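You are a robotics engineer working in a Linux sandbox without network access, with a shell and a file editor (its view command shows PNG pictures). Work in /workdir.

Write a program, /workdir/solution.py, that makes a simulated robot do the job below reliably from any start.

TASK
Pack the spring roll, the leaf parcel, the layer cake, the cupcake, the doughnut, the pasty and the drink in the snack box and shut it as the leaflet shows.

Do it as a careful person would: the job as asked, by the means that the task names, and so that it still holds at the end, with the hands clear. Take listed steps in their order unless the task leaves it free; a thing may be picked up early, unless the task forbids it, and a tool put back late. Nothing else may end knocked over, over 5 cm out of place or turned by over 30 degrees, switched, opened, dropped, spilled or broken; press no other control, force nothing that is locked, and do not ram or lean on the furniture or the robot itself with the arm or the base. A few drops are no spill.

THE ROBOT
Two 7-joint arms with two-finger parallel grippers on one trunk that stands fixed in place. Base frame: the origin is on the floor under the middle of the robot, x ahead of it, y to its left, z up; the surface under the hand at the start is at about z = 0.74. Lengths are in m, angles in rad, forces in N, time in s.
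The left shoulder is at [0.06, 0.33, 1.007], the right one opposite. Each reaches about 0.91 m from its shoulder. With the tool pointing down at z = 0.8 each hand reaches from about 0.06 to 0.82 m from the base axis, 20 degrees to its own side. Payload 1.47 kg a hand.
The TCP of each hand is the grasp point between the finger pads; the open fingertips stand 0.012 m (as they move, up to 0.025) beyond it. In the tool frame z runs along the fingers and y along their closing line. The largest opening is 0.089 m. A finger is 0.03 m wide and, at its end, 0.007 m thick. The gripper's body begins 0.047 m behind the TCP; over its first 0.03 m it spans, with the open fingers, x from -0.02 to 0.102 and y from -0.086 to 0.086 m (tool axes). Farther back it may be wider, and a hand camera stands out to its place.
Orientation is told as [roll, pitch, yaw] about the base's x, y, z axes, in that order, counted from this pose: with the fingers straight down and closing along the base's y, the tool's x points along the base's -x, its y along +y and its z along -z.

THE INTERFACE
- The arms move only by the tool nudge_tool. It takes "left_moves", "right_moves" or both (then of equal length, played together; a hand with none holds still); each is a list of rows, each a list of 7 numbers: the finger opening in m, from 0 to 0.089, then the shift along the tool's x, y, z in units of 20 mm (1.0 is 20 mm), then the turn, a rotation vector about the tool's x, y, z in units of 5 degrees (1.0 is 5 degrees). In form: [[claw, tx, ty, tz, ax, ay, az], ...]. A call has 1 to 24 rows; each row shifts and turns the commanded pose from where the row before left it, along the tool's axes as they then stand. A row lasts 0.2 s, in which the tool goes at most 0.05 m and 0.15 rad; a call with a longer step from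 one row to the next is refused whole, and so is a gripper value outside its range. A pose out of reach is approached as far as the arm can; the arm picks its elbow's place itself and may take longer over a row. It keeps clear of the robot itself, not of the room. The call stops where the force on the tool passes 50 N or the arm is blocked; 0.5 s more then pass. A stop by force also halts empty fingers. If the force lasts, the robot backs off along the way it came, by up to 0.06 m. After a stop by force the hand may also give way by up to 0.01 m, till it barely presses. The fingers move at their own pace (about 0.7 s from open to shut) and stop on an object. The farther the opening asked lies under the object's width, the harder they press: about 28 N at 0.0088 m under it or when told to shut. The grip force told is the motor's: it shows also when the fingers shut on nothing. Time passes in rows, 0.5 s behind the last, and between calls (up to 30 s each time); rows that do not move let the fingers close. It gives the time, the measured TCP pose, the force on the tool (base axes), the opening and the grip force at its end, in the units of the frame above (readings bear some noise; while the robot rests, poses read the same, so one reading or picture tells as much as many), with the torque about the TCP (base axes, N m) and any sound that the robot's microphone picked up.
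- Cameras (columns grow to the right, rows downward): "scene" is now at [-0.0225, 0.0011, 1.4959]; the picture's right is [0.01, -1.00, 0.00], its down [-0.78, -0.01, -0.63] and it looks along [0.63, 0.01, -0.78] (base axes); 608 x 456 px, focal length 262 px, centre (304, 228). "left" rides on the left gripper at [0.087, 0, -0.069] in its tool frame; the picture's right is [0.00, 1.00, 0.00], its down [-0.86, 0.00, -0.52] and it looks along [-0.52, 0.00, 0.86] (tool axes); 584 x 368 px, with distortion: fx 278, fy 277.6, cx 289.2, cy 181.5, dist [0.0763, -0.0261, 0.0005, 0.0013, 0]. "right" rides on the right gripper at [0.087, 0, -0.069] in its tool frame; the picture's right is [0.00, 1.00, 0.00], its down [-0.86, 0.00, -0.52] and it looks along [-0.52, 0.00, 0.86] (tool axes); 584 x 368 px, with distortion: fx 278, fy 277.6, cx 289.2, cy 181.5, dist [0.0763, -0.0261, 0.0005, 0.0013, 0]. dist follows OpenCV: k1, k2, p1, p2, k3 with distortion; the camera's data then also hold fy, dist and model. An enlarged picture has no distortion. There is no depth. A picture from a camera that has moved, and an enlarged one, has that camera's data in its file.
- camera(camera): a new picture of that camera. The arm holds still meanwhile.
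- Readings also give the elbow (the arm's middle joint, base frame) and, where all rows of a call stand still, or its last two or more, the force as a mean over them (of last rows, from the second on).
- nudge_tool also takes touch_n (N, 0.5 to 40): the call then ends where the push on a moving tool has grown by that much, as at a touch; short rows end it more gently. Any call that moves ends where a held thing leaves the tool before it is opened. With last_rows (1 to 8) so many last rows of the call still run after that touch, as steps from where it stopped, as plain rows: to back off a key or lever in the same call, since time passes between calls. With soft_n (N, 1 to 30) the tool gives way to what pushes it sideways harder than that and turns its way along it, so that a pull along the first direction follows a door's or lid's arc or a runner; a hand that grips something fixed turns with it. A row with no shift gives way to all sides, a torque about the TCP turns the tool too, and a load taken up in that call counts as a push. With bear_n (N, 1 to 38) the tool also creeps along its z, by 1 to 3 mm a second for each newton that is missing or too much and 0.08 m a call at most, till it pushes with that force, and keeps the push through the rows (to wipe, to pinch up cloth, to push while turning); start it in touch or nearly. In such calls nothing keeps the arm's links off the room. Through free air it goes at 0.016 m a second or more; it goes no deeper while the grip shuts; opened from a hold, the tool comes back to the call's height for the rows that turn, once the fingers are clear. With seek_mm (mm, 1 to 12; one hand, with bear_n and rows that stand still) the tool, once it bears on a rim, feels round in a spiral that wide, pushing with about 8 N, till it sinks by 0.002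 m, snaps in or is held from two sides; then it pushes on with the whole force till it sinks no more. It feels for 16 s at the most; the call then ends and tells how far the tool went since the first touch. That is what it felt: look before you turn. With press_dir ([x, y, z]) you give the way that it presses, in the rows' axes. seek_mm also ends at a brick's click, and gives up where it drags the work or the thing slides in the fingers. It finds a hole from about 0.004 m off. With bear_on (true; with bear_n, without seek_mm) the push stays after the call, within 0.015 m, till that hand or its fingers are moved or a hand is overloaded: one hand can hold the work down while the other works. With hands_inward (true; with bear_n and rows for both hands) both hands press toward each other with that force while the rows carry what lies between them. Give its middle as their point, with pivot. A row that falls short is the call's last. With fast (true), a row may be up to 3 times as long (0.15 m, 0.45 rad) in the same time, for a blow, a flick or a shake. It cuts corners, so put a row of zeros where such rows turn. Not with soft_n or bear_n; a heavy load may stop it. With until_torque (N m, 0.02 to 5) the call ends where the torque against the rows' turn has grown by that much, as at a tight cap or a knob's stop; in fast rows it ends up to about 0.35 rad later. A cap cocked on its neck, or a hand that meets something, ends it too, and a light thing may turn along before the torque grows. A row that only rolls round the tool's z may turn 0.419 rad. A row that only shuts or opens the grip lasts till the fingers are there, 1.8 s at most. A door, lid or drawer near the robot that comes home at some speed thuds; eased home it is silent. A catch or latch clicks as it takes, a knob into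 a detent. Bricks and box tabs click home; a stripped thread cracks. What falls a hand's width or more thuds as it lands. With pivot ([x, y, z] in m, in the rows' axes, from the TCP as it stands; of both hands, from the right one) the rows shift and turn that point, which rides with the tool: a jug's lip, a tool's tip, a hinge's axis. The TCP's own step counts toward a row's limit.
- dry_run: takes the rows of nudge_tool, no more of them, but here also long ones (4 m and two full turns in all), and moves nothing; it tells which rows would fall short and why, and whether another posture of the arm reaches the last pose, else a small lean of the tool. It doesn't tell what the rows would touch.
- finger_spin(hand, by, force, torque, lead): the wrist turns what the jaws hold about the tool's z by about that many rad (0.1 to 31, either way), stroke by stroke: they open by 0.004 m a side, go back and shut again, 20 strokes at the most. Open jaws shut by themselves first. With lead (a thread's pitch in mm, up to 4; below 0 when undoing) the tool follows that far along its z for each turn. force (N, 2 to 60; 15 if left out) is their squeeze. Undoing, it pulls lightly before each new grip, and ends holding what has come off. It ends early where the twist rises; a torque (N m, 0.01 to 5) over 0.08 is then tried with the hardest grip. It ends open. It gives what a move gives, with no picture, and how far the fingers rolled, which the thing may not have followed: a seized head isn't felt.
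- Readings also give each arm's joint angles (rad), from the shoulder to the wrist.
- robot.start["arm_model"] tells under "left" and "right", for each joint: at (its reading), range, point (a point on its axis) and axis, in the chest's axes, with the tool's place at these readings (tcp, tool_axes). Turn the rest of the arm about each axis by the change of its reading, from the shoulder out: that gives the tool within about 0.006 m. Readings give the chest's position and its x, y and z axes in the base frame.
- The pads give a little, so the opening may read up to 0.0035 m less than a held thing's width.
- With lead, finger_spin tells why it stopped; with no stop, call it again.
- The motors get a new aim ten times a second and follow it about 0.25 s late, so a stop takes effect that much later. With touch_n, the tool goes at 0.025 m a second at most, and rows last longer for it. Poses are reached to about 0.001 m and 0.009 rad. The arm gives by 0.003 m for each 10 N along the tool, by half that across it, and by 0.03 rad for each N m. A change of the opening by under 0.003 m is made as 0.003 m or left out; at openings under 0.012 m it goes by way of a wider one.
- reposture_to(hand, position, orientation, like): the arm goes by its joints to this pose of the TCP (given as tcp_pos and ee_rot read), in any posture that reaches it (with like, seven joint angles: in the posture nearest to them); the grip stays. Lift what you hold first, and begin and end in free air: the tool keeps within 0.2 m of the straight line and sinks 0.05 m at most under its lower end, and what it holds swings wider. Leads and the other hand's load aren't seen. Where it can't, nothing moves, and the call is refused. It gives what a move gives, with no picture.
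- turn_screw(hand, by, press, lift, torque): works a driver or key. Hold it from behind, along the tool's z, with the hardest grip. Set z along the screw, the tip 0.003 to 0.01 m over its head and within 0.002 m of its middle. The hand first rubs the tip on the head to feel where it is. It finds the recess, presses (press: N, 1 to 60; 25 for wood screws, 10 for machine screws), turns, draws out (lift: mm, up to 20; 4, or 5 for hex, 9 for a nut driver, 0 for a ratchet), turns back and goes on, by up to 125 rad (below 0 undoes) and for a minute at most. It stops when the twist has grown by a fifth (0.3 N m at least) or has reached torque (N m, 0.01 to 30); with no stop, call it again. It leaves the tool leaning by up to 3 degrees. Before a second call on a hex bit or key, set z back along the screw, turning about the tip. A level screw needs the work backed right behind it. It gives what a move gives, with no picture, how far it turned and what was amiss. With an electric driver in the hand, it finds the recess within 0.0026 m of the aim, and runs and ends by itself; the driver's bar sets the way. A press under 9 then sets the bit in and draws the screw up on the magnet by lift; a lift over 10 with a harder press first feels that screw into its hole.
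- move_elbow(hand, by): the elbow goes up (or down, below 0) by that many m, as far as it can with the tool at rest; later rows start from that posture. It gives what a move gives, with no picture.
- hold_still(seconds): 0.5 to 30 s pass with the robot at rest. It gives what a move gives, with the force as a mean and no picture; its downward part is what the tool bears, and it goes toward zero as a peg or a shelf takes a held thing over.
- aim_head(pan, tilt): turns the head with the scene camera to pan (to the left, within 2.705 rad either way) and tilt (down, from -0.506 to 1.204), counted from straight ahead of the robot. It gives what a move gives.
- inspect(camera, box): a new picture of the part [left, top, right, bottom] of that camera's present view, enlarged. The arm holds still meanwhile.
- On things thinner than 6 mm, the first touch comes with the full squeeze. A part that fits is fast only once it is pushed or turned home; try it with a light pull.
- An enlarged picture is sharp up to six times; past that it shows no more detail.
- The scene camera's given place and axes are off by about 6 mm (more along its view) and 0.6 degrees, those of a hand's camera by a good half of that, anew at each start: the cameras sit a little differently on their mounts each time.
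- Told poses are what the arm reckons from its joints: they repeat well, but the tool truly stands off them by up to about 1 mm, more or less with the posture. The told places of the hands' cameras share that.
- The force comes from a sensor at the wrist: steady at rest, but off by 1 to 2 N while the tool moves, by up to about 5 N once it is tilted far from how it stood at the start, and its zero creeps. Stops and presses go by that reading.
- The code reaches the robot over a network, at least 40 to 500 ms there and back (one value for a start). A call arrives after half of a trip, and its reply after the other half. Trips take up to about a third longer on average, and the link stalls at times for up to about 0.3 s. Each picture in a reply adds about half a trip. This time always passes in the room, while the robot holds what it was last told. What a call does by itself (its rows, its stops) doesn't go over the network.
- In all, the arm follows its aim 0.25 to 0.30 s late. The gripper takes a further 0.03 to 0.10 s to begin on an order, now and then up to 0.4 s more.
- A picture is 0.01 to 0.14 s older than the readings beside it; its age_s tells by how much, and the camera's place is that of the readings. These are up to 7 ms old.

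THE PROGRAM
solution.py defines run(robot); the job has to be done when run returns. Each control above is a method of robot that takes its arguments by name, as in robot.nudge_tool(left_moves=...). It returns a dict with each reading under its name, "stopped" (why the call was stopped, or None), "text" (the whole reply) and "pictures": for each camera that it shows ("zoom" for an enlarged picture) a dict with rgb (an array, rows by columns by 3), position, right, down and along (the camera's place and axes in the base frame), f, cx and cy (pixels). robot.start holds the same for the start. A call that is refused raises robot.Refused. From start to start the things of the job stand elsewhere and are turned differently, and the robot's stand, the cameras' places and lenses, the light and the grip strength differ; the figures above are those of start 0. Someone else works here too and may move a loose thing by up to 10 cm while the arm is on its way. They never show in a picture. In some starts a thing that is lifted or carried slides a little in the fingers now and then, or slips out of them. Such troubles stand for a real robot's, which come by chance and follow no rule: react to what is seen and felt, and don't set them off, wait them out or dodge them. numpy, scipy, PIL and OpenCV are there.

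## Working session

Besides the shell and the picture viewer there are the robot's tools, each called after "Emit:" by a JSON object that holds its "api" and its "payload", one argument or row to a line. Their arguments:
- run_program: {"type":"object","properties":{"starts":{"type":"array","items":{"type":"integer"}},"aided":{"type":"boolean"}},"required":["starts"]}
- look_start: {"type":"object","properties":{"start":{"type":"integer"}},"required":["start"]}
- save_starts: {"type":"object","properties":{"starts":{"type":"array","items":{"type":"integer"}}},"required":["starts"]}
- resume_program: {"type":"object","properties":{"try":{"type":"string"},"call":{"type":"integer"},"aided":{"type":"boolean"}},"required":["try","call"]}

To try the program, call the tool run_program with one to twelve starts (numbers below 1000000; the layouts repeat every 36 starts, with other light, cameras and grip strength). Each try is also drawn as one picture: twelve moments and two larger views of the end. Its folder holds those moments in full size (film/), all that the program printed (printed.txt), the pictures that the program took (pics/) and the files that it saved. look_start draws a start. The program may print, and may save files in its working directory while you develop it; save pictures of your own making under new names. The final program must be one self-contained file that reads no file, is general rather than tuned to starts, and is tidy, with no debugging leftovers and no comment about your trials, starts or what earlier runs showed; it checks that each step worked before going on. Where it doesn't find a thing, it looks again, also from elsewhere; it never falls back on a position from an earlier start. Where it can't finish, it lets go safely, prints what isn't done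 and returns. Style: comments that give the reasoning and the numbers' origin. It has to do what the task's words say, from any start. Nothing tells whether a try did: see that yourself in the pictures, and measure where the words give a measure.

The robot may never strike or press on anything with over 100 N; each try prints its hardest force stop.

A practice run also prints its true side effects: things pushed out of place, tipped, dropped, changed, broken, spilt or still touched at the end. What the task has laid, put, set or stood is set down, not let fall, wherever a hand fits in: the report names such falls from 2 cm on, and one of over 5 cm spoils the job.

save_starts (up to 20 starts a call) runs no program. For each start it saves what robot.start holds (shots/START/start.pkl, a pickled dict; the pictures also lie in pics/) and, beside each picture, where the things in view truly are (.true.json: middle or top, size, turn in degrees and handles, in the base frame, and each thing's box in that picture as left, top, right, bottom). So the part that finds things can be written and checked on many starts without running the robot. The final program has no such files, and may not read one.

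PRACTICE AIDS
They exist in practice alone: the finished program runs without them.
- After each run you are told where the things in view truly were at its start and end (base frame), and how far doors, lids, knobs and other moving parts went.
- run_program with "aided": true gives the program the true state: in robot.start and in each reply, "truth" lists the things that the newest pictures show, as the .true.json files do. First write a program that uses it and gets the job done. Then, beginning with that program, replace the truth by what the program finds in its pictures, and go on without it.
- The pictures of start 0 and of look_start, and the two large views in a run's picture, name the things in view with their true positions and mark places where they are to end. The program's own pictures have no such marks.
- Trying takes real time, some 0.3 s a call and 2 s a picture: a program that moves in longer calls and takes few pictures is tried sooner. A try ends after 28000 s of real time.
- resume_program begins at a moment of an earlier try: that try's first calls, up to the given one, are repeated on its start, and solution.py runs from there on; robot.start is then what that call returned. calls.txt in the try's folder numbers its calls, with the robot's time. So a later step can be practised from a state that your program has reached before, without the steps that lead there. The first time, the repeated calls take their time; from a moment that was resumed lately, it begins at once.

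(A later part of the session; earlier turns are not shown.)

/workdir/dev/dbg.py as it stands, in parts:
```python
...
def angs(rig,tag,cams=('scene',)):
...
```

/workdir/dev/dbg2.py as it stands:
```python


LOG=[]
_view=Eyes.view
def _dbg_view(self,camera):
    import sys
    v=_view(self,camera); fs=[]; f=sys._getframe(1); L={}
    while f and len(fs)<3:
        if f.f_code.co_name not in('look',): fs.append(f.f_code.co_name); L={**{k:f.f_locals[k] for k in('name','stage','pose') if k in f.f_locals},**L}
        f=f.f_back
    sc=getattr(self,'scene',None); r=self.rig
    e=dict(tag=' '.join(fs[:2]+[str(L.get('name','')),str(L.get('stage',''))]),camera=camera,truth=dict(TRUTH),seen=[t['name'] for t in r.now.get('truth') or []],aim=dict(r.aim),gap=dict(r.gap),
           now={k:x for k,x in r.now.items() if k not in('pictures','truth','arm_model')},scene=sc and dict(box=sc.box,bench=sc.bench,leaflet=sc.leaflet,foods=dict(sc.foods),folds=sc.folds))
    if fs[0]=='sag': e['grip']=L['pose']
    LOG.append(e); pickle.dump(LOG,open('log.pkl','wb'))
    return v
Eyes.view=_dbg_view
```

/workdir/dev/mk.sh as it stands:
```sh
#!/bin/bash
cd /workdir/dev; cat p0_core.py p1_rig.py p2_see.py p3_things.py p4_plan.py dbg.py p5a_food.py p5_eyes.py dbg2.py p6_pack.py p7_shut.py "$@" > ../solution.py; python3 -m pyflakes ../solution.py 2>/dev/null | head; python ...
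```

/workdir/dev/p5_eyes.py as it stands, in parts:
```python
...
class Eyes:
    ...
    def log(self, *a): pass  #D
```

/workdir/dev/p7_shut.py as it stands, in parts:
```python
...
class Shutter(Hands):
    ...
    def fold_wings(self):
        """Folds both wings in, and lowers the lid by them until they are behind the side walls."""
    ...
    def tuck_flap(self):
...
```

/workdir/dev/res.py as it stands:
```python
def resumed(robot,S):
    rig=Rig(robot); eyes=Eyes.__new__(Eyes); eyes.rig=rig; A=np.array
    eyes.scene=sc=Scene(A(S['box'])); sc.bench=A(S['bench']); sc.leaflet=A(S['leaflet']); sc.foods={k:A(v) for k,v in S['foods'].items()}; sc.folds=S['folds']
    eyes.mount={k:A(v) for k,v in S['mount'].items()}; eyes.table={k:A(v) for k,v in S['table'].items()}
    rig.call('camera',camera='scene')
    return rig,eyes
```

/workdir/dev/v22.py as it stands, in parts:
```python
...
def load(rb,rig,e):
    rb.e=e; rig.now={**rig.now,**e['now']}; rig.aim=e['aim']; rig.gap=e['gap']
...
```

```bash
cd /workdir/dev; ./mk.sh
```

```text
(no output)
```

Emit:
{"api": "run_program", "payload": {
  "starts": [36,37,41,42,43,44],
  "aided": true
}}

```text
start 36: the program ran to its end; ended at 702 s after 386 calls; force stops 0; side effects: none; picture: runs/037_start36/film.png
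truly, at the start (base frame, m): snack box inside top [0.559, 0.01, 0.742], turned -90.0 degrees; leaf parcel middle [0.616, -0.289, 0.752], turned 133.0 degrees; layer cake middle [0.405, 0.012, 0.752], turned -6.0 degrees; cupcake middle [0.68, 0.167, 0.759], turned 106.0 degrees; doughnut middle [0.412, 0.247, 0.751], turned 123.0 degrees; pasty middle [0.771, 0.176, 0.75], turned -172.0 degrees; drink middle [0.583, 0.369, 0.76], turned -113.0 degrees; snack box middle [0.555, 0.01, 0.741], turned -90.0 degrees; snack box right wall top middle [0.555, -0.094, 0.811], turned to 90.0 degrees (shut 90.0, open 0.0); snack box right lid wing middle [0.629, -0.114, 0.886], turned to 0.0 degrees (shut 90.0, open 0.0); snack box tuck flap middle [0.629, 0.01, 0.988], turned to 0.0 degrees (shut 90.0, open 0.0); snack box right front ear middle [0.515, -0.093, 0.774], turned to 89.6 degrees (shut 90.0, open 0.0); snack box lid middle [0.629, 0.01, 0.883], turned to 0.0 degrees (shut 90.0, open 0.0); snack box right inner wall middle [0.555, -0.091, 0.776], turned to 90.0 degrees (shut 90.0, open 0.0); snack box right outer wall middle [0.555, -0.096, 0.776], turned to 89.6 degrees (shut 90.0, open 0.0); snack box front wall middle [0.481, 0.01, 0.776], turned to 90.0 degrees (shut 90.0, open 0.0)
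truly, at the end (base frame, m): spring roll middle [0.545, 0.087, 0.755], turned 1.0 degrees; snack box inside top [0.565, 0.014, 0.742], turned -90.0 degrees; doughnut middle [0.603, 0.039, 0.753], turned 49.0 degrees; pasty middle [0.534, 0.033, 0.752], turned 180.0 degrees; snack box middle [0.561, 0.014, 0.741], turned -90.0 degrees; short teal divider middle [0.485, 0.505, 0.768], turned -90.0 degrees; long white divider middle [0.525, 0.505, 0.768], turned -90.0 degrees; snack box left wall top middle [0.561, 0.117, 0.811], turned to 89.8 degrees (shut 90.0, open 0.0); divider rack middle [0.525, 0.505, 0.75], turned -90.0 degrees; snack box right wall top middle [0.562, -0.09, 0.811], turned to 90.4 degrees (shut 90.0, open 0.0); snack box left lid wing middle [0.558, 0.112, 0.784], turned to 89.0 degrees (shut 90.0, open 0.0); snack box left outer wall middle [0.561, 0.12, 0.776], turned to 89.6 degrees (shut 90.0, open 0.0); long white divider middle [0.565, 0.505, 0.768], turned -90.0 degrees; snack box left inner wall middle [0.561, 0.115, 0.776], turned to 89.7 degrees (shut 90.0, open 0.0); snack box right inner wall middle [0.562, -0.087, 0.776], turned to 89.6 degrees (shut 90.0, open 0.0); snack box tuck flap middle [0.489, 0.013, 0.779], turned to 90.6 degrees (shut 90.0, open 0.0)
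truly, parts that move: snack box right wall top turns from 90 (shut) to 0 (open) degrees: 90 at the start, 90 to 90.6 on the way, 90.4 at the end; snack box right lid wing turns from 90 (shut) to 0 (open) degrees: 0 at the start, -0.2 to 94.4 on the way, 88.6 at the end; snack box tuck flap turns from 90 (shut) to 0 (open) degrees: 0 at the start, 0 to 119.8 on the way, 90.6 at the end; snack box right front ear turns from 90 (shut) to 0 (open) degrees: 89.6 at the start, 89.6 to 89.7 on the way, 89.6 at the end; snack box lid turns from 90 (shut) to 0 (open) degrees: 0 at the start, -0.1 to 89.1 on the way, 89.1 at the end; snack box right inner wall turns from 90 (shut) to 0 (open) degrees: 90 at the start, 89.6 to 90.2 on the way, 89.6 at the end; snack box right outer wall turns from 90 (shut) to 0 (open) degrees: 89.6 at the start, 89.6 to 90 on the way, 89.7 at the end; snack box front wall turns from 90 (shut) to 0 (open) degrees: 90 at the start, 89.2 to 90 on the way, 89.2 at the end
leaflet [ 0.159 -0.379] 5.0 0.38
survey t32 box [0. 1.] spri 3 leaf 5 laye 1 cupc 2 doug 2 past 0 drin 3
spring roll room [-0.04  0.08] ['layer cake']
layer l 0.8 0.0 ok   gap 28.5 w 28.8 15.8 0.4
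spring roll room [-0.04  0.08] []
sprin r 1.4 0.4 ok s p t173
leaf  r 0.7 0.0 ok s p p t243
layer l 0.8 0.0 ok   gap 26.7 w 27.2 1.4 0.9
 s p t313
cupca l 2.6 0.6 aside
cupca l 0.8 0.0 ok s p t421
dough l 1.0 0.0 ok s p t476
pasty room [-0.12  0.08] []
pasty l 1.1 0.2 ok   gap 29.7 w 30.4 0.7 1.1
 s 1,-3/5 t549
drink l 0.6 0.0 ok room 3 s 18,0/0 t593
shut 0.91 0.88 0.76 0.80
All seven are in the box, and it is shut.

start 37: the program ran to its end; ended at 678 s after 370 calls; force stops 0; side effects: none; picture: runs/037_start37/film.png
truly, at the start (base frame, m): spring roll middle [0.433, -0.181, 0.753], turned 71.0 degrees; snack box inside top [0.559, -0.04, 0.742], turned -90.0 degrees; layer cake middle [0.61, -0.259, 0.752], turned -161.0 degrees; cupcake middle [0.638, 0.123, 0.759], turned 105.0 degrees; pasty middle [0.411, -0.002, 0.75], turned -65.0 degrees; drink middle [0.482, 0.2, 0.76], turned 30.0 degrees; snack box middle [0.555, -0.04, 0.741], turned -90.0 degrees; snack box right lid wing middle [0.629, -0.164, 0.886], turned to 0.0 degrees (shut 90.0, open 0.0); snack box left lid wing middle [0.628, 0.085, 0.886], turned to 0.0 degrees (shut 90.0, open 0.0); snack box tuck flap middle [0.629, -0.04, 0.988], turned to 0.0 degrees (shut 90.0, open 0.0); snack box right wall top middle [0.555, -0.144, 0.811], turned to 90.0 degrees (shut 90.0, open 0.0); snack box left wall top middle [0.555, 0.064, 0.811], turned to 90.0 degrees (shut 90.0, open 0.0); snack box right outer wall middle [0.555, -0.146, 0.776], turned to 89.6 degrees (shut 90.0, open 0.0); snack box right inner wall middle [0.555, -0.141, 0.776], turned to 90.0 degrees (shut 90.0, open 0.0); snack box lid middle [0.629, -0.04, 0.883], turned to 0.0 degrees (shut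 90.0, open 0.0); snack box left outer wall middle [0.555, 0.066, 0.776], turned to 89.6 degrees (shut 90.0, open 0.0)
truly, at the end (base frame, m): spring roll middle [0.546, 0.03, 0.755], turned 179.0 degrees; snack box inside top [0.567, -0.043, 0.742], turned -91.0 degrees; doughnut middle [0.605, -0.018, 0.753], turned -113.0 degrees; pasty middle [0.535, -0.027, 0.752], turned -2.0 degrees; snack box middle [0.563, -0.043, 0.741], turned -91.0 degrees; short teal divider middle [0.485, 0.455, 0.768], turned -90.0 degrees; long white divider middle [0.525, 0.455, 0.768], turned -90.0 degrees; snack box right front ear middle [0.521, -0.146, 0.775], turned to 89.6 degrees (shut 90.0, open 0.0); snack box right wall top middle [0.561, -0.147, 0.811], turned to 90.0 degrees (shut 90.0, open 0.0); divider rack middle [0.525, 0.455, 0.75], turned -90.0 degrees; long white divider middle [0.565, 0.455, 0.768], turned -90.0 degrees; snack box right lid wing middle [0.558, -0.141, 0.784], turned to 88.6 degrees (shut 90.0, open 0.0); snack box right outer wall middle [0.561, -0.149, 0.776], turned to 89.6 degrees (shut 90.0, open 0.0); snack box right inner wall middle [0.561, -0.144, 0.776], turned to 90.0 degrees (shut 90.0, open 0.0); snack box tuck flap middle [0.491, -0.042, 0.779], turned to 90.9 degrees (shut 90.0, open 0.0); snack box front wall middle [0.489, -0.042, 0.776], turned to 89.3 degrees (shut 90.0, open 0.0)
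truly, parts that move: snack box right lid wing turns from 90 (shut) to 0 (open) degrees: 0 at the start, 0 to 94.9 on the way, 88.6 at the end; snack box left lid wing turns from 90 (shut) to 0 (open) degrees: 0 at the start, -0.1 to 94.2 on the way, 88.6 at the end; snack box tuck flap turns from 90 (shut) to 0 (open) degrees: 0 at the start, 0 to 116.9 on the way, 90.9 at the end; snack box right wall top turns from 90 (shut) to 0 (open) degrees: 90 at the start, 89.9 to 90.2 on the way, 90 at the end; snack box left wall top turns from 90 (shut) to 0 (open) degrees: 90 at the start, 89.9 to 90.6 on the way, 90.5 at the end; snack box right outer wall turns from 90 (shut) to 0 (open) degrees: 89.6 at the start, 89.6 to 89.8 on the way, 89.6 at the end; snack box right inner wall turns from 90 (shut) to 0 (open) degrees: 90 at the start, 90 to 90.2 on the way, 90 at the end; snack box lid turns from 90 (shut) to 0 (open) degrees: 0 at the start, -0.3 to 88.7 on the way, 88.7 at the end
leaflet [ 0.213 -0.378] -1.1 0.33
survey t32 box [-0. -2.] spri 4 leaf 2 laye 5 cupc 3 doug 1 past 4 drin 1
sprin r 0.8 0.0 ok s p t93
leaf parcel room [-0.12  0.08] ['pasty']
pasty r 1.9 0.4 okleaf parcel room [-0.12  0.08] []
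leaf  r 0.8 0.0 ok s p p t238
layer r 0.8 0.0 ok s p t302
cupca l 1.1 0.2 ok s p t367
dough l 2.6 0.4 aside
dough l 1.0 0.0 ok s 1,-4/0 p t467
pasty r 1.0 0.0 ok   gap 30.6 w 31.6 6.7 1.2
 s -1,-7/-2 t511
drink room [-0.08  0.04] []
drink l 0.5 0.0 ok room 2 s -3,-6/0 t574
shut 0.82 0.87 0.78 0.79
All seven are in the box, and it is shut.

start 41: the program ran to its end; ended at 629 s after 371 calls; force stops 0; side effects: none; picture: runs/037_start41/film.png
truly, at the start (base frame, m): spring roll middle [0.308, -0.084, 0.753], turned -122.0 degrees; snack box inside top [0.559, 0.01, 0.742], turned -90.0 degrees; leaf parcel middle [0.649, -0.147, 0.752], turned 27.0 degrees; layer cake middle [0.53, -0.191, 0.752], turned -103.0 degrees; cupcake middle [0.561, 0.359, 0.759], turned 19.0 degrees; doughnut middle [0.437, 0.213, 0.751], turned 57.0 degrees; drink middle [0.807, 0.261, 0.76], turned 5.0 degrees; snack box middle [0.555, 0.01, 0.741], turned -90.0 degrees; snack box right lid wing middle [0.629, -0.115, 0.886], turned to 0.0 degrees (shut 90.0, open 0.0); snack box right wall top middle [0.555, -0.094, 0.811], turned to 90.0 degrees (shut 90.0, open 0.0); snack box right front ear middle [0.515, -0.094, 0.774], turned to 89.6 degrees (shut 90.0, open 0.0); snack box tuck flap middle [0.629, 0.01, 0.988], turned to 0.0 degrees (shut 90.0, open 0.0); snack box right outer wall middle [0.555, -0.096, 0.776], turned to 89.6 degrees (shut 90.0, open 0.0); snack box right inner wall middle [0.555, -0.091, 0.776], turned to 90.0 degrees (shut 90.0, open 0.0); snack box left lid wing middle [0.629, 0.135, 0.886], turned to 0.0 degrees (shut 90.0, open 0.0); snack box lid middle [0.629, 0.01, 0.883], turned to 0.0 degrees (shut 90.0, open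 0.0)
truly, at the end (base frame, m): spring roll middle [0.551, 0.087, 0.755], turned -1.0 degrees; snack box inside top [0.574, 0.012, 0.742], turned -90.0 degrees; doughnut middle [0.611, 0.037, 0.753], turned -18.0 degrees; pasty middle [0.544, 0.03, 0.752], turned -1.0 degrees; snack box middle [0.57, 0.012, 0.741], turned -90.0 degrees; short teal divider middle [0.485, 0.505, 0.768], turned -90.0 degrees; long white divider middle [0.525, 0.505, 0.768], turned -90.0 degrees; snack box left wall top middle [0.57, 0.115, 0.811], turned to 89.8 degrees (shut 90.0, open 0.0); divider rack middle [0.525, 0.505, 0.75], turned -90.0 degrees; long white divider middle [0.565, 0.505, 0.768], turned -90.0 degrees; snack box right wall top middle [0.569, -0.092, 0.811], turned to 90.6 degrees (shut 90.0, open 0.0); snack box left lid wing middle [0.567, 0.11, 0.784], turned to 89.0 degrees (shut 90.0, open 0.0); snack box left outer wall middle [0.57, 0.118, 0.776], turned to 89.6 degrees (shut 90.0, open 0.0); snack box left inner wall middle [0.57, 0.113, 0.776], turned to 89.7 degrees (shut 90.0, open 0.0); snack box tuck flap middle [0.498, 0.012, 0.779], turned to 90.8 degrees (shut 90.0, open 0.0); snack box front wall middle [0.496, 0.012, 0.776], turned to 89.2 degrees (shut 90.0, open 0.0)
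truly, parts that move: snack box right lid wing turns from 90 (shut) to 0 (open) degrees: 0 at the start, -0.4 to 94.6 on the way, 88.5 at the end; snack box right wall top turns from 90 (shut) to 0 (open) degrees: 90 at the start, 90 to 90.8 on the way, 90.6 at the end; snack box right front ear turns from 90 (shut) to 0 (open) degrees: 89.6 at the start, 89.6 to 89.7 on the way, 89.6 at the end; snack box tuck flap turns from 90 (shut) to 0 (open) degrees: 0 at the start, 0 to 110.4 on the way, 90.8 at the end; snack box right outer wall turns from 90 (shut) to 0 (open) degrees: 89.6 at the start, 89.6 to 90.1 on the way, 89.7 at the end; snack box right inner wall turns from 90 (shut) to 0 (open) degrees: 90 at the start, 89.5 to 90.1 on the way, 89.5 at the end; snack box left lid wing turns from 90 (shut) to 0 (open) degrees: 0 at the start, 0 to 95 on the way, 89 at the end; snack box lid turns from 90 (shut) to 0 (open) degrees: 0 at the start, 0 to 88.9 on the way, 88.9 at the end
leaflet [ 0.156 -0.374] -0.9 0.34
survey t16 box [ 1. -0.] spri 12 leaf 2 laye 1 cupc 2 doug 1 past 3 drin 1
sprin r 0.8 0.0 ok s p t70
leaf parcel room [-0.08  0.04] []
leaf  r 0.8 0.0 ok s p p t161
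layer r 0.9 0.0 ok s p t223
cupca l 0.7 0.0 ok s p t283
dough l 1.0 0.0 ok   moved at stage 2 False 0.0
dough l 1.0 0.0 ok s p t344
pasty room [-0.16  0.  ] []
pasty l 2.9 0.6 aside
   on lifting None
pasty l 3.0 0.6 aside
pasty l 0.9 0.0 ok s t482
drink l 0.6 0.2 ok room 2 s -13,-2/0 t529
shut 0.86 0.84 0.74 0.75
All seven are in the box, and it is shut.

start 42: the program ran to its end; ended at 545 s after 328 calls; force stops 0; side effects: none; picture: runs/037_start42/film.png
truly, at the start (base frame, m): spring roll middle [0.509, -0.152, 0.753], turned -135.0 degrees; snack box inside top [0.559, 0.01, 0.742], turned -90.0 degrees; leaf parcel middle [0.725, -0.123, 0.752], turned 3.0 degrees; layer cake middle [0.61, -0.267, 0.752], turned 2.0 degrees; cupcake middle [0.558, 0.192, 0.759], turned -110.0 degrees; doughnut middle [0.392, 0.039, 0.751], turned -113.0 degrees; pasty middle [0.391, 0.156, 0.75], turned 132.0 degrees; snack box middle [0.555, 0.01, 0.741], turned -90.0 degrees; snack box tuck flap middle [0.629, 0.01, 0.988], turned to 0.0 degrees (shut 90.0, open 0.0); snack box left lid wing middle [0.628, 0.135, 0.886], turned to 0.0 degrees (shut 90.0, open 0.0); snack box right lid wing middle [0.629, -0.114, 0.886], turned to 0.0 degrees (shut 90.0, open 0.0); snack box left wall top middle [0.555, 0.114, 0.811], turned to 90.0 degrees (shut 90.0, open 0.0); snack box right wall top middle [0.555, -0.094, 0.811], turned to 90.0 degrees (shut 90.0, open 0.0); snack box left front ear middle [0.515, 0.114, 0.774], turned to 89.6 degrees (shut 90.0, open 0.0); snack box right front ear middle [0.515, -0.093, 0.774], turned to 89.6 degrees (shut 90.0, open 0.0); snack box lid middle [0.629, 0.01, 0.883], turned to 0.0 degrees (shut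 90.0, open 0.0)
truly, at the end (base frame, m): spring roll middle [0.547, 0.083, 0.755], turned 179.0 degrees; snack box inside top [0.567, 0.009, 0.742], turned -91.0 degrees; doughnut middle [0.606, 0.034, 0.753], turned -83.0 degrees; pasty middle [0.536, 0.028, 0.752], turned -2.0 degrees; snack box middle [0.563, 0.009, 0.741], turned -91.0 degrees; short teal divider middle [0.485, 0.505, 0.768], turned -90.0 degrees; long white divider middle [0.525, 0.505, 0.768], turned -90.0 degrees; snack box left wall top middle [0.565, 0.113, 0.811], turned to 89.8 degrees (shut 90.0, open 0.0); divider rack middle [0.525, 0.505, 0.75], turned -90.0 degrees; snack box right wall top middle [0.56, -0.095, 0.811], turned to 90.3 degrees (shut 90.0, open 0.0); long white divider middle [0.565, 0.505, 0.768], turned -90.0 degrees; snack box left lid wing middle [0.562, 0.107, 0.784], turned to 89.0 degrees (shut 90.0, open 0.0); snack box left outer wall middle [0.565, 0.115, 0.776], turned to 89.6 degrees (shut 90.0, open 0.0); snack box left inner wall middle [0.565, 0.11, 0.776], turned to 89.7 degrees (shut 90.0, open 0.0); snack box tuck flap middle [0.491, 0.011, 0.779], turned to 90.7 degrees (shut 90.0, open 0.0); snack box front wall middle [0.489, 0.011, 0.776], turned to 89.2 degrees (shut 90.0, open 0.0)
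truly, parts that move: snack box tuck flap turns from 90 (shut) to 0 (open) degrees: 0 at the start, 0 to 118.9 on the way, 90.7 at the end; snack box left lid wing turns from 90 (shut) to 0 (open) degrees: 0 at the start, -0.3 to 93.4 on the way, 89 at the end; snack box right lid wing turns from 90 (shut) to 0 (open) degrees: 0 at the start, 0 to 95.6 on the way, 88.7 at the end; snack box left wall top turns from 90 (shut) to 0 (open) degrees: 90 at the start, 89.7 to 90 on the way, 89.8 at the end; snack box right wall top turns from 90 (shut) to 0 (open) degrees: 90 at the start, 90 to 90.6 on the way, 90.3 at the end; snack box left front ear turns from 90 (shut) to 0 (open) degrees: 89.6 at the start, 89.6 to 89.6 on the way, 89.6 at the end; snack box right front ear turns from 90 (shut) to 0 (open) degrees: 89.6 at the start, 89.6 to 89.7 on the way, 89.6 at the end; snack box lid turns from 90 (shut) to 0 (open) degrees: 0 at the start, -0.3 to 89 on the way, 89 at the end
leaflet [ 0.206 -0.381] 0.2 0.38
survey t27 box [0. 0.] spri 1 leaf 5 laye 3 cupc 5 doug 4 past 4 drin 2
sprin r 1.1 0.2 ok s p t87
leaf parcel room [-0.04  0.04] []
leaf  r 0.7 0.0 ok s -4,0/0 p p t176
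layer r 0.8 0.0 ok s p t232
cupcake room [0. 0.] []
cupca l 0.7 0.0 ok s p t303
dough l 0.9 0.0 ok s p t351
pasty l 1.0 0.0 ok s 2,-4/0 t389
drink l 2.5 0.8 aside
 room 3drink l 0.5 0.0 ok room 3 s -13,-3/0 t465
shut 0.91 0.89 0.78 0.77
All seven are in the box, and it is shut.

start 43: the program ran to its end; ended at 633 s after 344 calls; force stops 0; side effects: none; picture: runs/037_start43/film.png
truly, at the start (base frame, m): spring roll middle [0.408, -0.116, 0.753], turned 26.0 degrees; snack box inside top [0.559, 0.06, 0.742], turned -90.0 degrees; leaf parcel middle [0.55, -0.15, 0.752], turned 174.0 degrees; layer cake middle [0.716, 0.138, 0.752], turned 109.0 degrees; cupcake middle [0.39, 0.15, 0.759], turned 48.0 degrees; doughnut middle [0.479, 0.341, 0.751], turned 77.0 degrees; pasty middle [0.796, 0.249, 0.75], turned 93.0 degrees; drink middle [0.658, 0.335, 0.76], turned -170.0 degrees; snack box middle [0.555, 0.06, 0.741], turned -90.0 degrees; snack box right lid wing middle [0.629, -0.065, 0.886], turned to 0.0 degrees (shut 90.0, open 0.0); snack box tuck flap middle [0.629, 0.06, 0.988], turned to 0.0 degrees (shut 90.0, open 0.0); snack box right wall top middle [0.555, -0.044, 0.811], turned to 90.0 degrees (shut 90.0, open 0.0); snack box right front ear middle [0.515, -0.044, 0.774], turned to 89.6 degrees (shut 90.0, open 0.0); snack box lid middle [0.629, 0.06, 0.883], turned to 0.0 degrees (shut 90.0, open 0.0); snack box right outer wall middle [0.555, -0.046, 0.776], turned to 89.6 degrees (shut 90.0, open 0.0); snack box right inner wall middle [0.555, -0.041, 0.776], turned to 90.0 degrees (shut 90.0, open 0.0)
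truly, at the end (base frame, m): spring roll middle [0.57, 0.133, 0.755], turned -2.0 degrees; doughnut middle [0.626, 0.083, 0.753], turned 48.0 degrees; pasty middle [0.557, 0.079, 0.752], turned -2.0 degrees; snack box middle [0.585, 0.059, 0.741], turned -91.0 degrees; snack box lid middle [0.585, 0.059, 0.813], turned to 87.6 degrees (shut 90.0, open 0.0); snack box tuck flap middle [0.49, 0.06, 0.792], turned to 45.8 degrees (shut 90.0, open 0.0); snack box right wall top middle [0.584, -0.045, 0.811], turned to 89.9 degrees (shut 90.0, open 0.0); snack box left wall top middle [0.587, 0.163, 0.811], turned to 90.0 degrees (shut 90.0, open 0.0); snack box front wall middle [0.512, 0.06, 0.776], turned to 90.4 degrees (shut 90.0, open 0.0); snack box right lid wing middle [0.581, -0.039, 0.786], turned to 88.8 degrees (shut 90.0, open 0.0); snack box left lid wing middle [0.583, 0.157, 0.786], turned to 88.6 degrees (shut 90.0, open 0.0); snack box right inner wall middle [0.584, -0.042, 0.776], turned to 89.9 degrees (shut 90.0, open 0.0); snack box left inner wall middle [0.587, 0.16, 0.776], turned to 90.0 degrees (shut 90.0, open 0.0); snack box right outer wall middle [0.584, -0.047, 0.776], turned to 89.6 degrees (shut 90.0, open 0.0); snack box left outer wall middle [0.587, 0.165, 0.776], turned to 89.6 degrees (shut 90.0, open 0.0); snack box back wall middle [0.658, 0.058, 0.776], turned to 91.1 degrees (shut 90.0, open 0.0)
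truly, parts that move: snack box right lid wing turns from 90 (shut) to 0 (open) degrees: 0 at the start, 0 to 95.3 on the way, 88.8 at the end; snack box tuck flap turns from 90 (shut) to 0 (open) degrees: 0 at the start, 0 to 90.5 on the way, 45.8 at the end; snack box right wall top turns from 90 (shut) to 0 (open) degrees: 90 at the start, 89.9 to 90.2 on the way, 89.9 at the end; snack box right front ear turns from 90 (shut) to 0 (open) degrees: 89.6 at the start, 89.6 to 89.6 on the way, 89.6 at the end; snack box lid turns from 90 (shut) to 0 (open) degrees: 0 at the start, -0.1 to 87.8 on the way, 87.6 at the end; snack box right outer wall turns from 90 (shut) to 0 (open) degrees: 89.6 at the start, 89.6 to 89.7 on the way, 89.6 at the end; snack box right inner wall turns from 90 (shut) to 0 (open) degrees: 90 at the start, 89.8 to 90.2 on the way, 89.9 at the end; snack box front wall turns from 90 (shut) to 0 (open) degrees: 90 at the start, 90 to 90.4 on the way, 90.4 at the end
leaflet [ 0.172 -0.336] 7.5 0.36
survey t31 box [-1. -1.] spri 5 leaf 3 laye 1 cupc 5 doug 3 past 3 drin 2
sprin r 0.8 0.0 ok s p t94
leaf  r 0.7 0.0 ok s p p t168
layer cake room [-0.08 -0.08] []
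layer l 0.8 0.0 ok s p t249
cupca l 0.7 0.0 ok s p t304
dough l 0.9 0.0 ok s p t361
pasty l 3.1 0.7 aside
   gap 30.6 w 31.9 5.0 4.6
pasty l 1.0 0.0 ok s t452
drink l 0.4 0.0 ok s t497
shut 0.78 0.81 0.21 0.05
shut 0.81 0.81 0.20 0.11
Stopped, as the lid doesn't lie flush with its wings and flap inside. Not packed: nothing. The box isn't shut.

start 44: the program ran to its end; ended at 632 s after 325 calls; force stops 0; side effects: none; picture: runs/037_start44/film.png
truly, at the start (base frame, m): spring roll middle [0.759, -0.344, 0.753], turned 179.0 degrees; snack box inside top [0.609, -0.04, 0.742], turned -90.0 degrees; leaf parcel middle [0.724, -0.2, 0.752], turned 141.0 degrees; layer cake middle [0.451, -0.105, 0.752], turned -39.0 degrees; cupcake middle [0.47, 0.024, 0.759], turned -128.0 degrees; doughnut middle [0.4, 0.26, 0.751], turned 100.0 degrees; pasty middle [0.655, 0.148, 0.75], turned 168.0 degrees; drink middle [0.614, 0.296, 0.76], turned 10.0 degrees; snack box middle [0.605, -0.04, 0.741], turned -90.0 degrees; snack box tuck flap middle [0.679, -0.04, 0.988], turned to 0.0 degrees (shut 90.0, open 0.0); snack box left wall top middle [0.605, 0.064, 0.811], turned to 90.0 degrees (shut 90.0, open 0.0); snack box right wall top middle [0.605, -0.144, 0.811], turned to 90.0 degrees (shut 90.0, open 0.0); snack box right lid wing middle [0.679, -0.164, 0.886], turned to 0.0 degrees (shut 90.0, open 0.0); snack box left lid wing middle [0.678, 0.085, 0.886], turned to 0.0 degrees (shut 90.0, open 0.0); snack box left front ear middle [0.565, 0.064, 0.774], turned to 89.6 degrees (shut 90.0, open 0.0); snack box right front ear middle [0.565, -0.143, 0.774], turned to 89.6 degrees (shut 90.0, open 0.0)
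truly, at the end (base frame, m): spring roll middle [0.602, 0.037, 0.755], turned -1.0 degrees; snack box inside top [0.623, -0.038, 0.742], turned -91.0 degrees; doughnut middle [0.66, -0.011, 0.753], turned 70.0 degrees; pasty middle [0.593, -0.02, 0.752], turned 179.0 degrees; snack box middle [0.619, -0.038, 0.741], turned -91.0 degrees; short teal divider middle [0.535, 0.455, 0.768], turned -90.0 degrees; long white divider middle [0.575, 0.455, 0.768], turned -90.0 degrees; divider rack middle [0.575, 0.455, 0.75], turned -90.0 degrees; snack box right wall top middle [0.618, -0.142, 0.811], turned to 90.5 degrees (shut 90.0, open 0.0); long white divider middle [0.615, 0.455, 0.768], turned -90.0 degrees; snack box tuck flap middle [0.547, -0.037, 0.779], turned to 90.9 degrees (shut 90.0, open 0.0); snack box front wall middle [0.545, -0.037, 0.776], turned to 89.2 degrees (shut 90.0, open 0.0); snack box left wall top middle [0.62, 0.066, 0.811], turned to 89.8 degrees (shut 90.0, open 0.0)
truly, parts that move: snack box tuck flap turns from 90 (shut) to 0 (open) degrees: 0 at the start, 0 to 114.4 on the way, 90.9 at the end; snack box left wall top turns from 90 (shut) to 0 (open) degrees: 90 at the start, 89.7 to 90 on the way, 89.8 at the end; snack box right wall top turns from 90 (shut) to 0 (open) degrees: 90 at the start, 90 to 90.7 on the way, 90.5 at the end; snack box right lid wing turns from 90 (shut) to 0 (open) degrees: 0 at the start, 0 to 94.5 on the way, 88.6 at the end; snack box left lid wing turns from 90 (shut) to 0 (open) degrees: 0 at the start, -0.4 to 94.4 on the way, 89.1 at the end; snack box left front ear turns from 90 (shut) to 0 (open) degrees: 89.6 at the start, 89.6 to 89.6 on the way, 89.6 at the end; snack box right front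 ear turns from 90 (shut) to 0 (open) degrees: 89.6 at the start, 89.6 to 89.7 on the way, 89.6 at the end; snack box front wall turns from 90 (shut) to 0 (open) degrees: 90 at the start, 89.2 to 90 on the way, 89.2 at the end
leaflet [ 0.222 -0.38 ] -0.6 0.33
survey t19 box [1. 1.] spri 1 leaf 2 laye 2 cupc 5 doug 1 past 1 drin 2
sprin r 0.9 0.0 ok s p t90
leaf parcel room [0.   0.08] ['pasty']
pasty l 2.4 0.4 okleaf parcel room [0.   0.08] []
leaf  r 0.7 0.0 ok s p p t240
layer r 0.8 0.0 ok   moved at stage 1 False 0.0
layer r 1.7 0.4 ok s p t312
cupca l 0.7 0.0 ok s p t375
dough l 1.0 0.0 ok s p t432
pasty l 0.9 0.0 ok s t474
drink l 0.4 0.0 ok room 3 s 14,-2/0 t519
shut 0.89 0.88 0.78 0.74
All seven are in the box, and it is shut.
```

```bash
cd /workdir/dev; cat res.py state.py e14.py; tail -32 ../runs/037_start43/calls.txt; ls ../runs/037_start43/film; cat ../mont.py
```

```text
def resumed(robot,S):
    rig=Rig(robot); eyes=Eyes.__new__(Eyes); eyes.rig=rig; A=np.array
    eyes.scene=sc=Scene(A(S['box'])); sc.bench=A(S['bench']); sc.leaflet=A(S['leaflet']); sc.foods={k:A(v) for k,v in S['foods'].items()}; sc.folds=S['folds']
    eyes.mount={k:A(v) for k,v in S['mount'].items()}; eyes.table={k:A(v) for k,v in S['table'].items()}
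    rig.call('camera',camera='scene')
    return rig,eyes
# state.py run time -> python literal of the scene at the last look before that time
from v10 import *
r,t=sys.argv[1],float(sys.argv[2]); L=[e for e in pickle.load(open(f'/workdir/runs/{r}/log.pkl','rb')) if e['now']['t']<=t+.01]; S=L[-1]['scene']
M={h:mount_of(View(loadpic(f'/workdir/runs/{r}/pics/000_{h}.png'))) for h in HANDS}; M['scene']=np.eye(4)
W={c:table_tint(View(loadpic(f'/workdir/runs/{r}/pics/000_{c}.png'),M[c]),S['bench']) for c in M}
f=lambda x:{k:f(v) for k,v in x.items()} if isinstance(x,dict) else np.round(np.array(x,float),6).tolist()
print('\nSTATE=',f(dict(S,mount=M,table=W)))
def run(robot):
    global FLAP_IN
    FLAP_IN=70*DEG
    rig,eyes=resumed(robot,STATE); S=Shutter(rig,eyes)
    S.fold_wings(); S.tuck_flap()
    for hand in HANDS: S.make_way(hand)
    for hand,yaws in (("left",(-60,-45,-75)),("right",(0,))):
        rig.fingers(**{hand:.089})
        if S.face(hand, apply(S.scene.box, [(0, 0, RIM)])[0], .28, yaws): eyes.view(hand)
        S.make_way(HANDS[hand=="left"])
    angs(rig,'free')
313 562.3 s nudge_tool
314 563.6 s nudge_tool
315 565.0 s nudge_tool
316 566.1 s nudge_tool
317 568.3 s reposture_to
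318 572.4 s reposture_to
319 573.5 s reposture_to
320 579.5 s nudge_tool
321 581.1 s nudge_tool
322 582.2 s nudge_tool
323 583.4 s nudge_tool
324 588.9 s nudge_tool
325 593.2 s nudge_tool
326 594.8 s nudge_tool
327 597.1 s reposture_to
328 599.3 s reposture_to
329 602.0 s reposture_to
330 603.9 s nudge_tool
331 605.7 s reposture_to
332 608.4 s reposture_to
333 608.6 s camera
334 609.9 s nudge_tool
335 612.8 s reposture_to
336 616.7 s nudge_tool
337 618.3 s nudge_tool
338 619.4 s nudge_tool
339 622.1 s reposture_to
340 622.3 s camera
341 623.7 s nudge_tool
342 627.6 s nudge_tool
343 628.6 s nudge_tool
344 632.5 s nudge_tool
00_0s.png
01_25s.png
02_61s.png
03_85s.png
04_113s.png
05_146s.png
06_205s.png
07_258s.png
08_322s.png
09_402s.png
10_557s.png
11_633s.png
import sys
from PIL import Image, ImageDraw
def mont(files,out,cols=3,rot=False,scale=1.0):
    ims=[Image.open(f).convert('RGB') for f in files]
    if rot: ims=[i.rotate(180) for i in ims]
    if scale!=1: ims=[i.resize((int(i.width*scale),int(i.height*scale)),Image.LANCZOS) for i in ims]
    w=max(i.width for i in ims);h=max(i.height for i in ims)
    W=Image.new('RGB',(w*cols,h*((len(ims)+cols-1)//cols)))
    for k,i in enumerate(ims):
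        ImageDraw.Draw(i).text((3,3),'/'.join(files[k].split('/')[-3:]),fill=(255,255,0))
        W.paste(i,((k%cols)*w,(k//cols)*h))
    W.save(out)
if __name__=='__main__':
    a=sys.argv[1:]
    out=a.pop(0);cols=int(a.pop(0));rot=False;sc=1
    while a[0].startswith('-'):
        o=a.pop(0)
        if o=='-r':rot=True
        if o.startswith('-s'):sc=float(o[2:])
    mont(a,out,cols,rot,sc)
```

View /workdir/runs/037_start43/film.png

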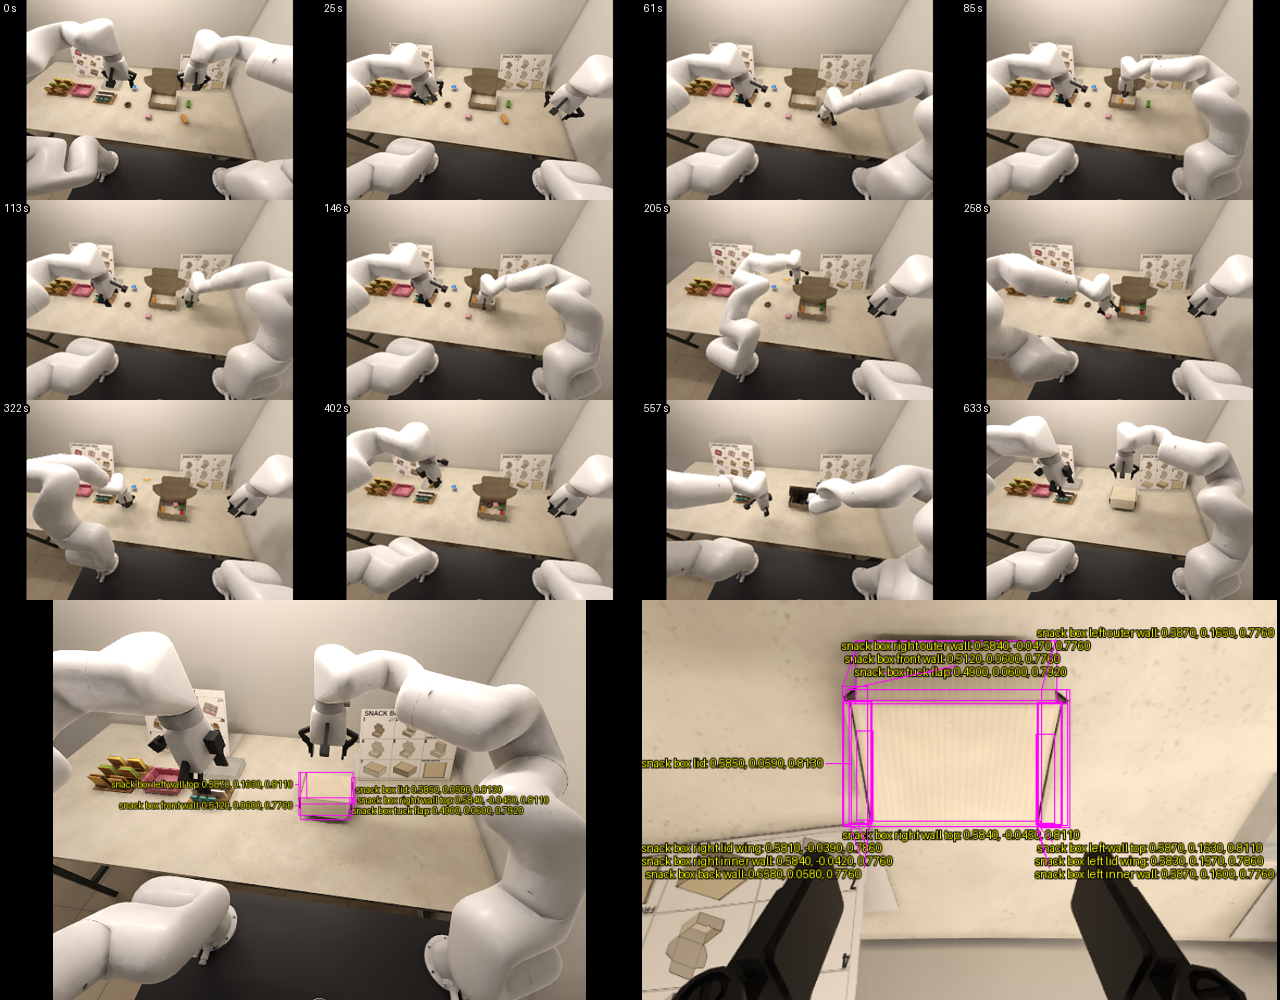

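```bash
cd /workdir/dev; sed -n 290,313p ../runs/037_start43/calls.txt | tr '\n' ';'; cat > e15.py <<'E'

_play=Shutter.play
def _p(self,ways,what):
    n=max(map(len,ways.values()))
    for i in range(0,n,STEP):
        _play(self,{h:w[i:i+STEP] for h,w in ways.items()},what)
        angs(self.rig,'%s %d'%(what,i))
Shutter.play=_p
STEP=7
def run(robot):
    rig,eyes=resumed(robot,STATE); S=Shutter(rig,eyes)
    angs(rig,'begin')
    S.fold_wings(); S.tuck_flap()
    angs(rig,'free')
E
python3 - <<'E'
import pickle
L=pickle.load(open('/workdir/runs/037_start43/log.pkl','rb'))
for e in L[-8:]: print(e['tag'],e['now']['t'],e['scene']['box'][:2,3], e['truth']['snack box']['centre'])
E
```

```text
290 513.8 s nudge_tool;291 515.1 s nudge_tool;292 515.3 s camera;293 518.4 s reposture_to;294 519.6 s nudge_tool;295 521.9 s reposture_to;296 524.5 s reposture_to;297 527.1 s reposture_to;298 529.0 s reposture_to;299 529.2 s camera;300 530.4 s camera;301 535.3 s nudge_tool;302 536.6 s nudge_tool;303 542.2 s nudge_tool;304 546.3 s nudge_tool;305 547.7 s nudge_tool;306 549.0 s nudge_tool;307 550.6 s nudge_tool;308 552.7 s reposture_to;309 554.5 s reposture_to;310 557.0 s reposture_to;311 558.9 s reposture_to;312 560.7 s reposture_to;313 562.3 s nudge_tool;sag put drink  484.8 [ 0.47504567 -0.0213629 ] [0.476, -0.021, 0.741]
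put pack drink  497.3 [ 0.47579721 -0.02099099] [0.476, -0.021, 0.741]
slide_box pack_all drink  503.3 [ 0.4754222  -0.02099229] [0.476, -0.021, 0.741]
slide_box pack_all drink  515.1 [0.5536839  0.05887281] [0.552, 0.059, 0.741]
pinch_wings fold_wings   529.0 [0.55180865 0.05884043] [0.552, 0.059, 0.741]
pinch_wings fold_wings   529.0 [0.55180865 0.05884043] [0.552, 0.059, 0.741]
sees_shut looks_shut   608.4 [0.55180865 0.05884043] [0.585, 0.059, 0.741]
sees_shut looks_shut   622.1 [0.58730534 0.05835581] [0.585, 0.059, 0.741]
```

```bash
cd /workdir/dev; python3 state.py 037_start43 529.1 > st.py; ./mk.sh res.py st.py e15.py
```

```text
(no output)
```

Emit:
{"api": "resume_program", "payload": {
  "try": "037_start43",
  "call": 294,
  "aided": true
}}

```text
start 43: the program ran to its end; ended at 606 s after 62 calls; force stops 0; side effects: none; picture: runs/038_start43/film.png
truly, at the start (base frame, m): spring roll middle [0.408, -0.116, 0.753], turned 26.0 degrees; snack box inside top [0.559, 0.06, 0.742], turned -90.0 degrees; leaf parcel middle [0.55, -0.15, 0.752], turned 174.0 degrees; layer cake middle [0.716, 0.138, 0.752], turned 109.0 degrees; cupcake middle [0.39, 0.15, 0.759], turned 48.0 degrees; doughnut middle [0.479, 0.341, 0.751], turned 77.0 degrees; pasty middle [0.796, 0.249, 0.75], turned 93.0 degrees; drink middle [0.658, 0.335, 0.76], turned -170.0 degrees; snack box middle [0.555, 0.06, 0.741], turned -90.0 degrees; snack box right lid wing middle [0.629, -0.065, 0.886], turned to 0.0 degrees (shut 90.0, open 0.0); snack box tuck flap middle [0.629, 0.06, 0.988], turned to 0.0 degrees (shut 90.0, open 0.0); snack box right wall top middle [0.555, -0.044, 0.811], turned to 90.0 degrees (shut 90.0, open 0.0); snack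 box right front ear middle [0.515, -0.044, 0.774], turned to 89.6 degrees (shut 90.0, open 0.0); snack box lid middle [0.629, 0.06, 0.883], turned to 0.0 degrees (shut 90.0, open 0.0); snack box right outer wall middle [0.555, -0.046, 0.776], turned to 89.6 degrees (shut 90.0, open 0.0); snack box right inner wall middle [0.555, -0.041, 0.776], turned to 90.0 degrees (shut 90.0, open 0.0)
truly, at the end (base frame, m): spring roll middle [0.572, 0.133, 0.755], turned -2.0 degrees; doughnut middle [0.627, 0.083, 0.753], turned 47.0 degrees; pasty middle [0.559, 0.079, 0.752], turned -2.0 degrees; snack box middle [0.588, 0.059, 0.741], turned -91.0 degrees; snack box tuck flap middle [0.491, 0.06, 0.792], turned to 43.3 degrees (shut 90.0, open 0.0); snack box left wall top middle [0.589, 0.163, 0.811], turned to 90.0 degrees (shut 90.0, open 0.0); snack box lid middle [0.587, 0.059, 0.812], turned to 87.8 degrees (shut 90.0, open 0.0); snack box front wall middle [0.514, 0.06, 0.776], turned to 90.6 degrees (shut 90.0, open 0.0); snack box left lid wing middle [0.586, 0.157, 0.785], turned to 88.7 degrees (shut 90.0, open 0.0); snack box left outer wall middle [0.589, 0.165, 0.776], turned to 89.6 degrees (shut 90.0, open 0.0); snack box left inner wall middle [0.589, 0.16, 0.776], turned to 89.9 degrees (shut 90.0, open 0.0); snack box right wall top middle [0.586, -0.045, 0.811], turned to 89.9 degrees (shut 90.0, open 0.0); snack box right lid wing middle [0.583, -0.039, 0.785], turned to 88.8 degrees (shut 90.0, open 0.0); snack box right inner wall middle [0.586, -0.042, 0.776], turned to 89.8 degrees (shut 90.0, open 0.0); snack box right outer wall middle [0.586, -0.047, 0.776], turned to 89.6 degrees (shut 90.0, open 0.0); snack box back wall middle [0.66, 0.058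, 0.776], turned to 91.1 degrees (shut 90.0, open 0.0)
truly, parts that move: snack box right lid wing turns from 90 (shut) to 0 (open) degrees: 0 at the start, -0.1 to 95.2 on the way, 88.8 at the end; snack box tuck flap turns from 90 (shut) to 0 (open) degrees: 0 at the start, 0 to 86.8 on the way, 43.3 at the end; snack box right wall top turns from 90 (shut) to 0 (open) degrees: 90 at the start, 89.9 to 90.2 on the way, 89.9 at the end; snack box right front ear turns from 90 (shut) to 0 (open) degrees: 89.6 at the start, 89.6 to 89.6 on the way, 89.6 at the end; snack box lid turns from 90 (shut) to 0 (open) degrees: 0 at the start, -0.2 to 87.9 on the way, 87.8 at the end; snack box right outer wall turns from 90 (shut) to 0 (open) degrees: 89.6 at the start, 89.6 to 89.7 on the way, 89.6 at the end; snack box right inner wall turns from 90 (shut) to 0 (open) degrees: 90 at the start, 89.8 to 90.2 on the way, 89.8 at the end; snack box front wall turns from 90 (shut) to 0 (open) degrees: 90 at the start, 90 to 90.6 on the way, 90.6 at the end
begin lid None flap None LW 0.0 RW None box [0.552, 0.059, 0.741] -90.0 0 F [0.1, 0.3, 0.0] [0.7, -0.1, 0.3]
the wings 0 [lid 0.0] lid 0.3 flap -0.0 LW 28.9 RW 29.8 box [0.552, 0.059, 0.741] -90.0 0 F [0.8, 2.3, 0.3] [0.5, -1.3, 0.2]
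the wings 7 [lid 0.0] lid -0.1 flap -0.0 LW 63.5 RW 64.8 box [0.552, 0.058, 0.741] -90.0 0 F [-0.2, 1.5, -0.2] [0.7, -1.0, -0.3]
the wings 14 [lid 0.0] lid -0.2 flap -0.0 LW 93.0 RW 94.6 box [0.553, 0.058, 0.741] -90.0 0 F [-0.1, 2.0, -0.3] [0.3, -1.5, 0.3]
the wings 21 [lid 13.5] lid 12.4 flap -0.0 LW 93.3 RW 95.1 box [0.553, 0.058, 0.741] -90.0 0 F [0.2, 2.3, -0.2] [0.7, -2.6, 0.3]
the wings 28 [lid 27.2] lid 26.1 flap 0.0 LW 93.9 RW 95.1 box [0.552, 0.059, 0.741] -90.0 0 F [0.8, 2.8, 1.5] [0.2, -2.5, 0.1]
the wings 35 [lid 39.4] lid None flap 0.0 LW 93.6 RW 95.0 box [0.552, 0.059, 0.741] -90.0 0 F [0.8, 3.2, 0.7] [0.8, -3.1, 0.3]
the lid's side 0 [lid 39.4] lid 37.9 flap 0.0 LW 87.4 RW 94.3 box [0.552, 0.06, 0.741] -91.0 0 F [0.1, -0.2, -0.1] [-0.9, -0.2, 0.7]
the flap 0 [lid 45.3] lid 43.9 flap 13.2 LW 88.1 RW 88.1 box [0.551, 0.06, 0.741] -90.0 0 F [-1.1, -0.8, -1.7] [1.7, 0.1, 0.9]
the flap 7 [lid 46.9] lid 45.6 flap 40.8 LW 88.2 RW 88.2 box [0.554, 0.06, 0.741] -91.0 0 F [-0.8, -0.2, -1.9] [0.5, 0.3, 2.3]
the flap 14 [lid 46.9] lid 45.9 flap 81.7 LW 88.2 RW 88.2 box [0.554, 0.059, 0.741] -92.0 0 F [-0.9, -0.2, -1.3] [0.2, 0.8, 2.4]
the flap 21 [lid 54.1] lid 52.9 flap 86.8 LW 88.3 RW 88.3 box [0.58, 0.059, 0.741] -91.0 0 F [0.6, 0.4, -0.6] [-2.5, -1.1, 3.4]
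the lid 0 [lid 63.8] lid 62.9 flap 77.5 LW 88.4 RW 88.5 box [0.585, 0.059, 0.741] -91.0 0 F [0.0, -0.5, 0.0] [-1.2, -0.5, 1.4]
the lid 7 [lid 73.2] lid 72.1 flap 72.4 LW 88.6 RW 88.7 box [0.586, 0.059, 0.741] -91.0 0 F [0.0, -0.3, 0.0] [-0.7, -0.1, 1.1]
the lid 14 [lid 77.7] lid 76.8 flap 56.2 LW 88.6 RW 88.7 box [0.588, 0.059, 0.741] -91.0 0 F [0.0, -0.5, 0.0] [0.4, -0.1, 0.1]
the lid 21 [lid 76.4] lid 75.2 flap 46.2 LW 88.6 RW 88.7 box [0.588, 0.059, 0.741] -91.0 0 F [0.1, -0.1, -0.2] [0.8, 0.1, 0.1]
the lid 28 [lid 81.3] lid 80.3 flap 46.0 LW 88.6 RW 88.8 box [0.588, 0.059, 0.741] -91.0 0 F [0.1, -0.2, -0.1] [1.0, 0.7, 0.3]
the lid 35 [lid 89.2] lid 87.9 flap 43.4 LW 88.7 RW 88.8 box [0.588, 0.059, 0.741] -91.0 0 F [0.1, -0.1, 0.0] [0.9, -0.4, 3.1]
free [lid 88.8] lid 87.8 flap 43.3 LW 88.7 RW None box [0.588, 0.059, 0.741] -91.0 0 F [0.2, -0.1, -0.1] [0.5, 0.2, -1.1]
```

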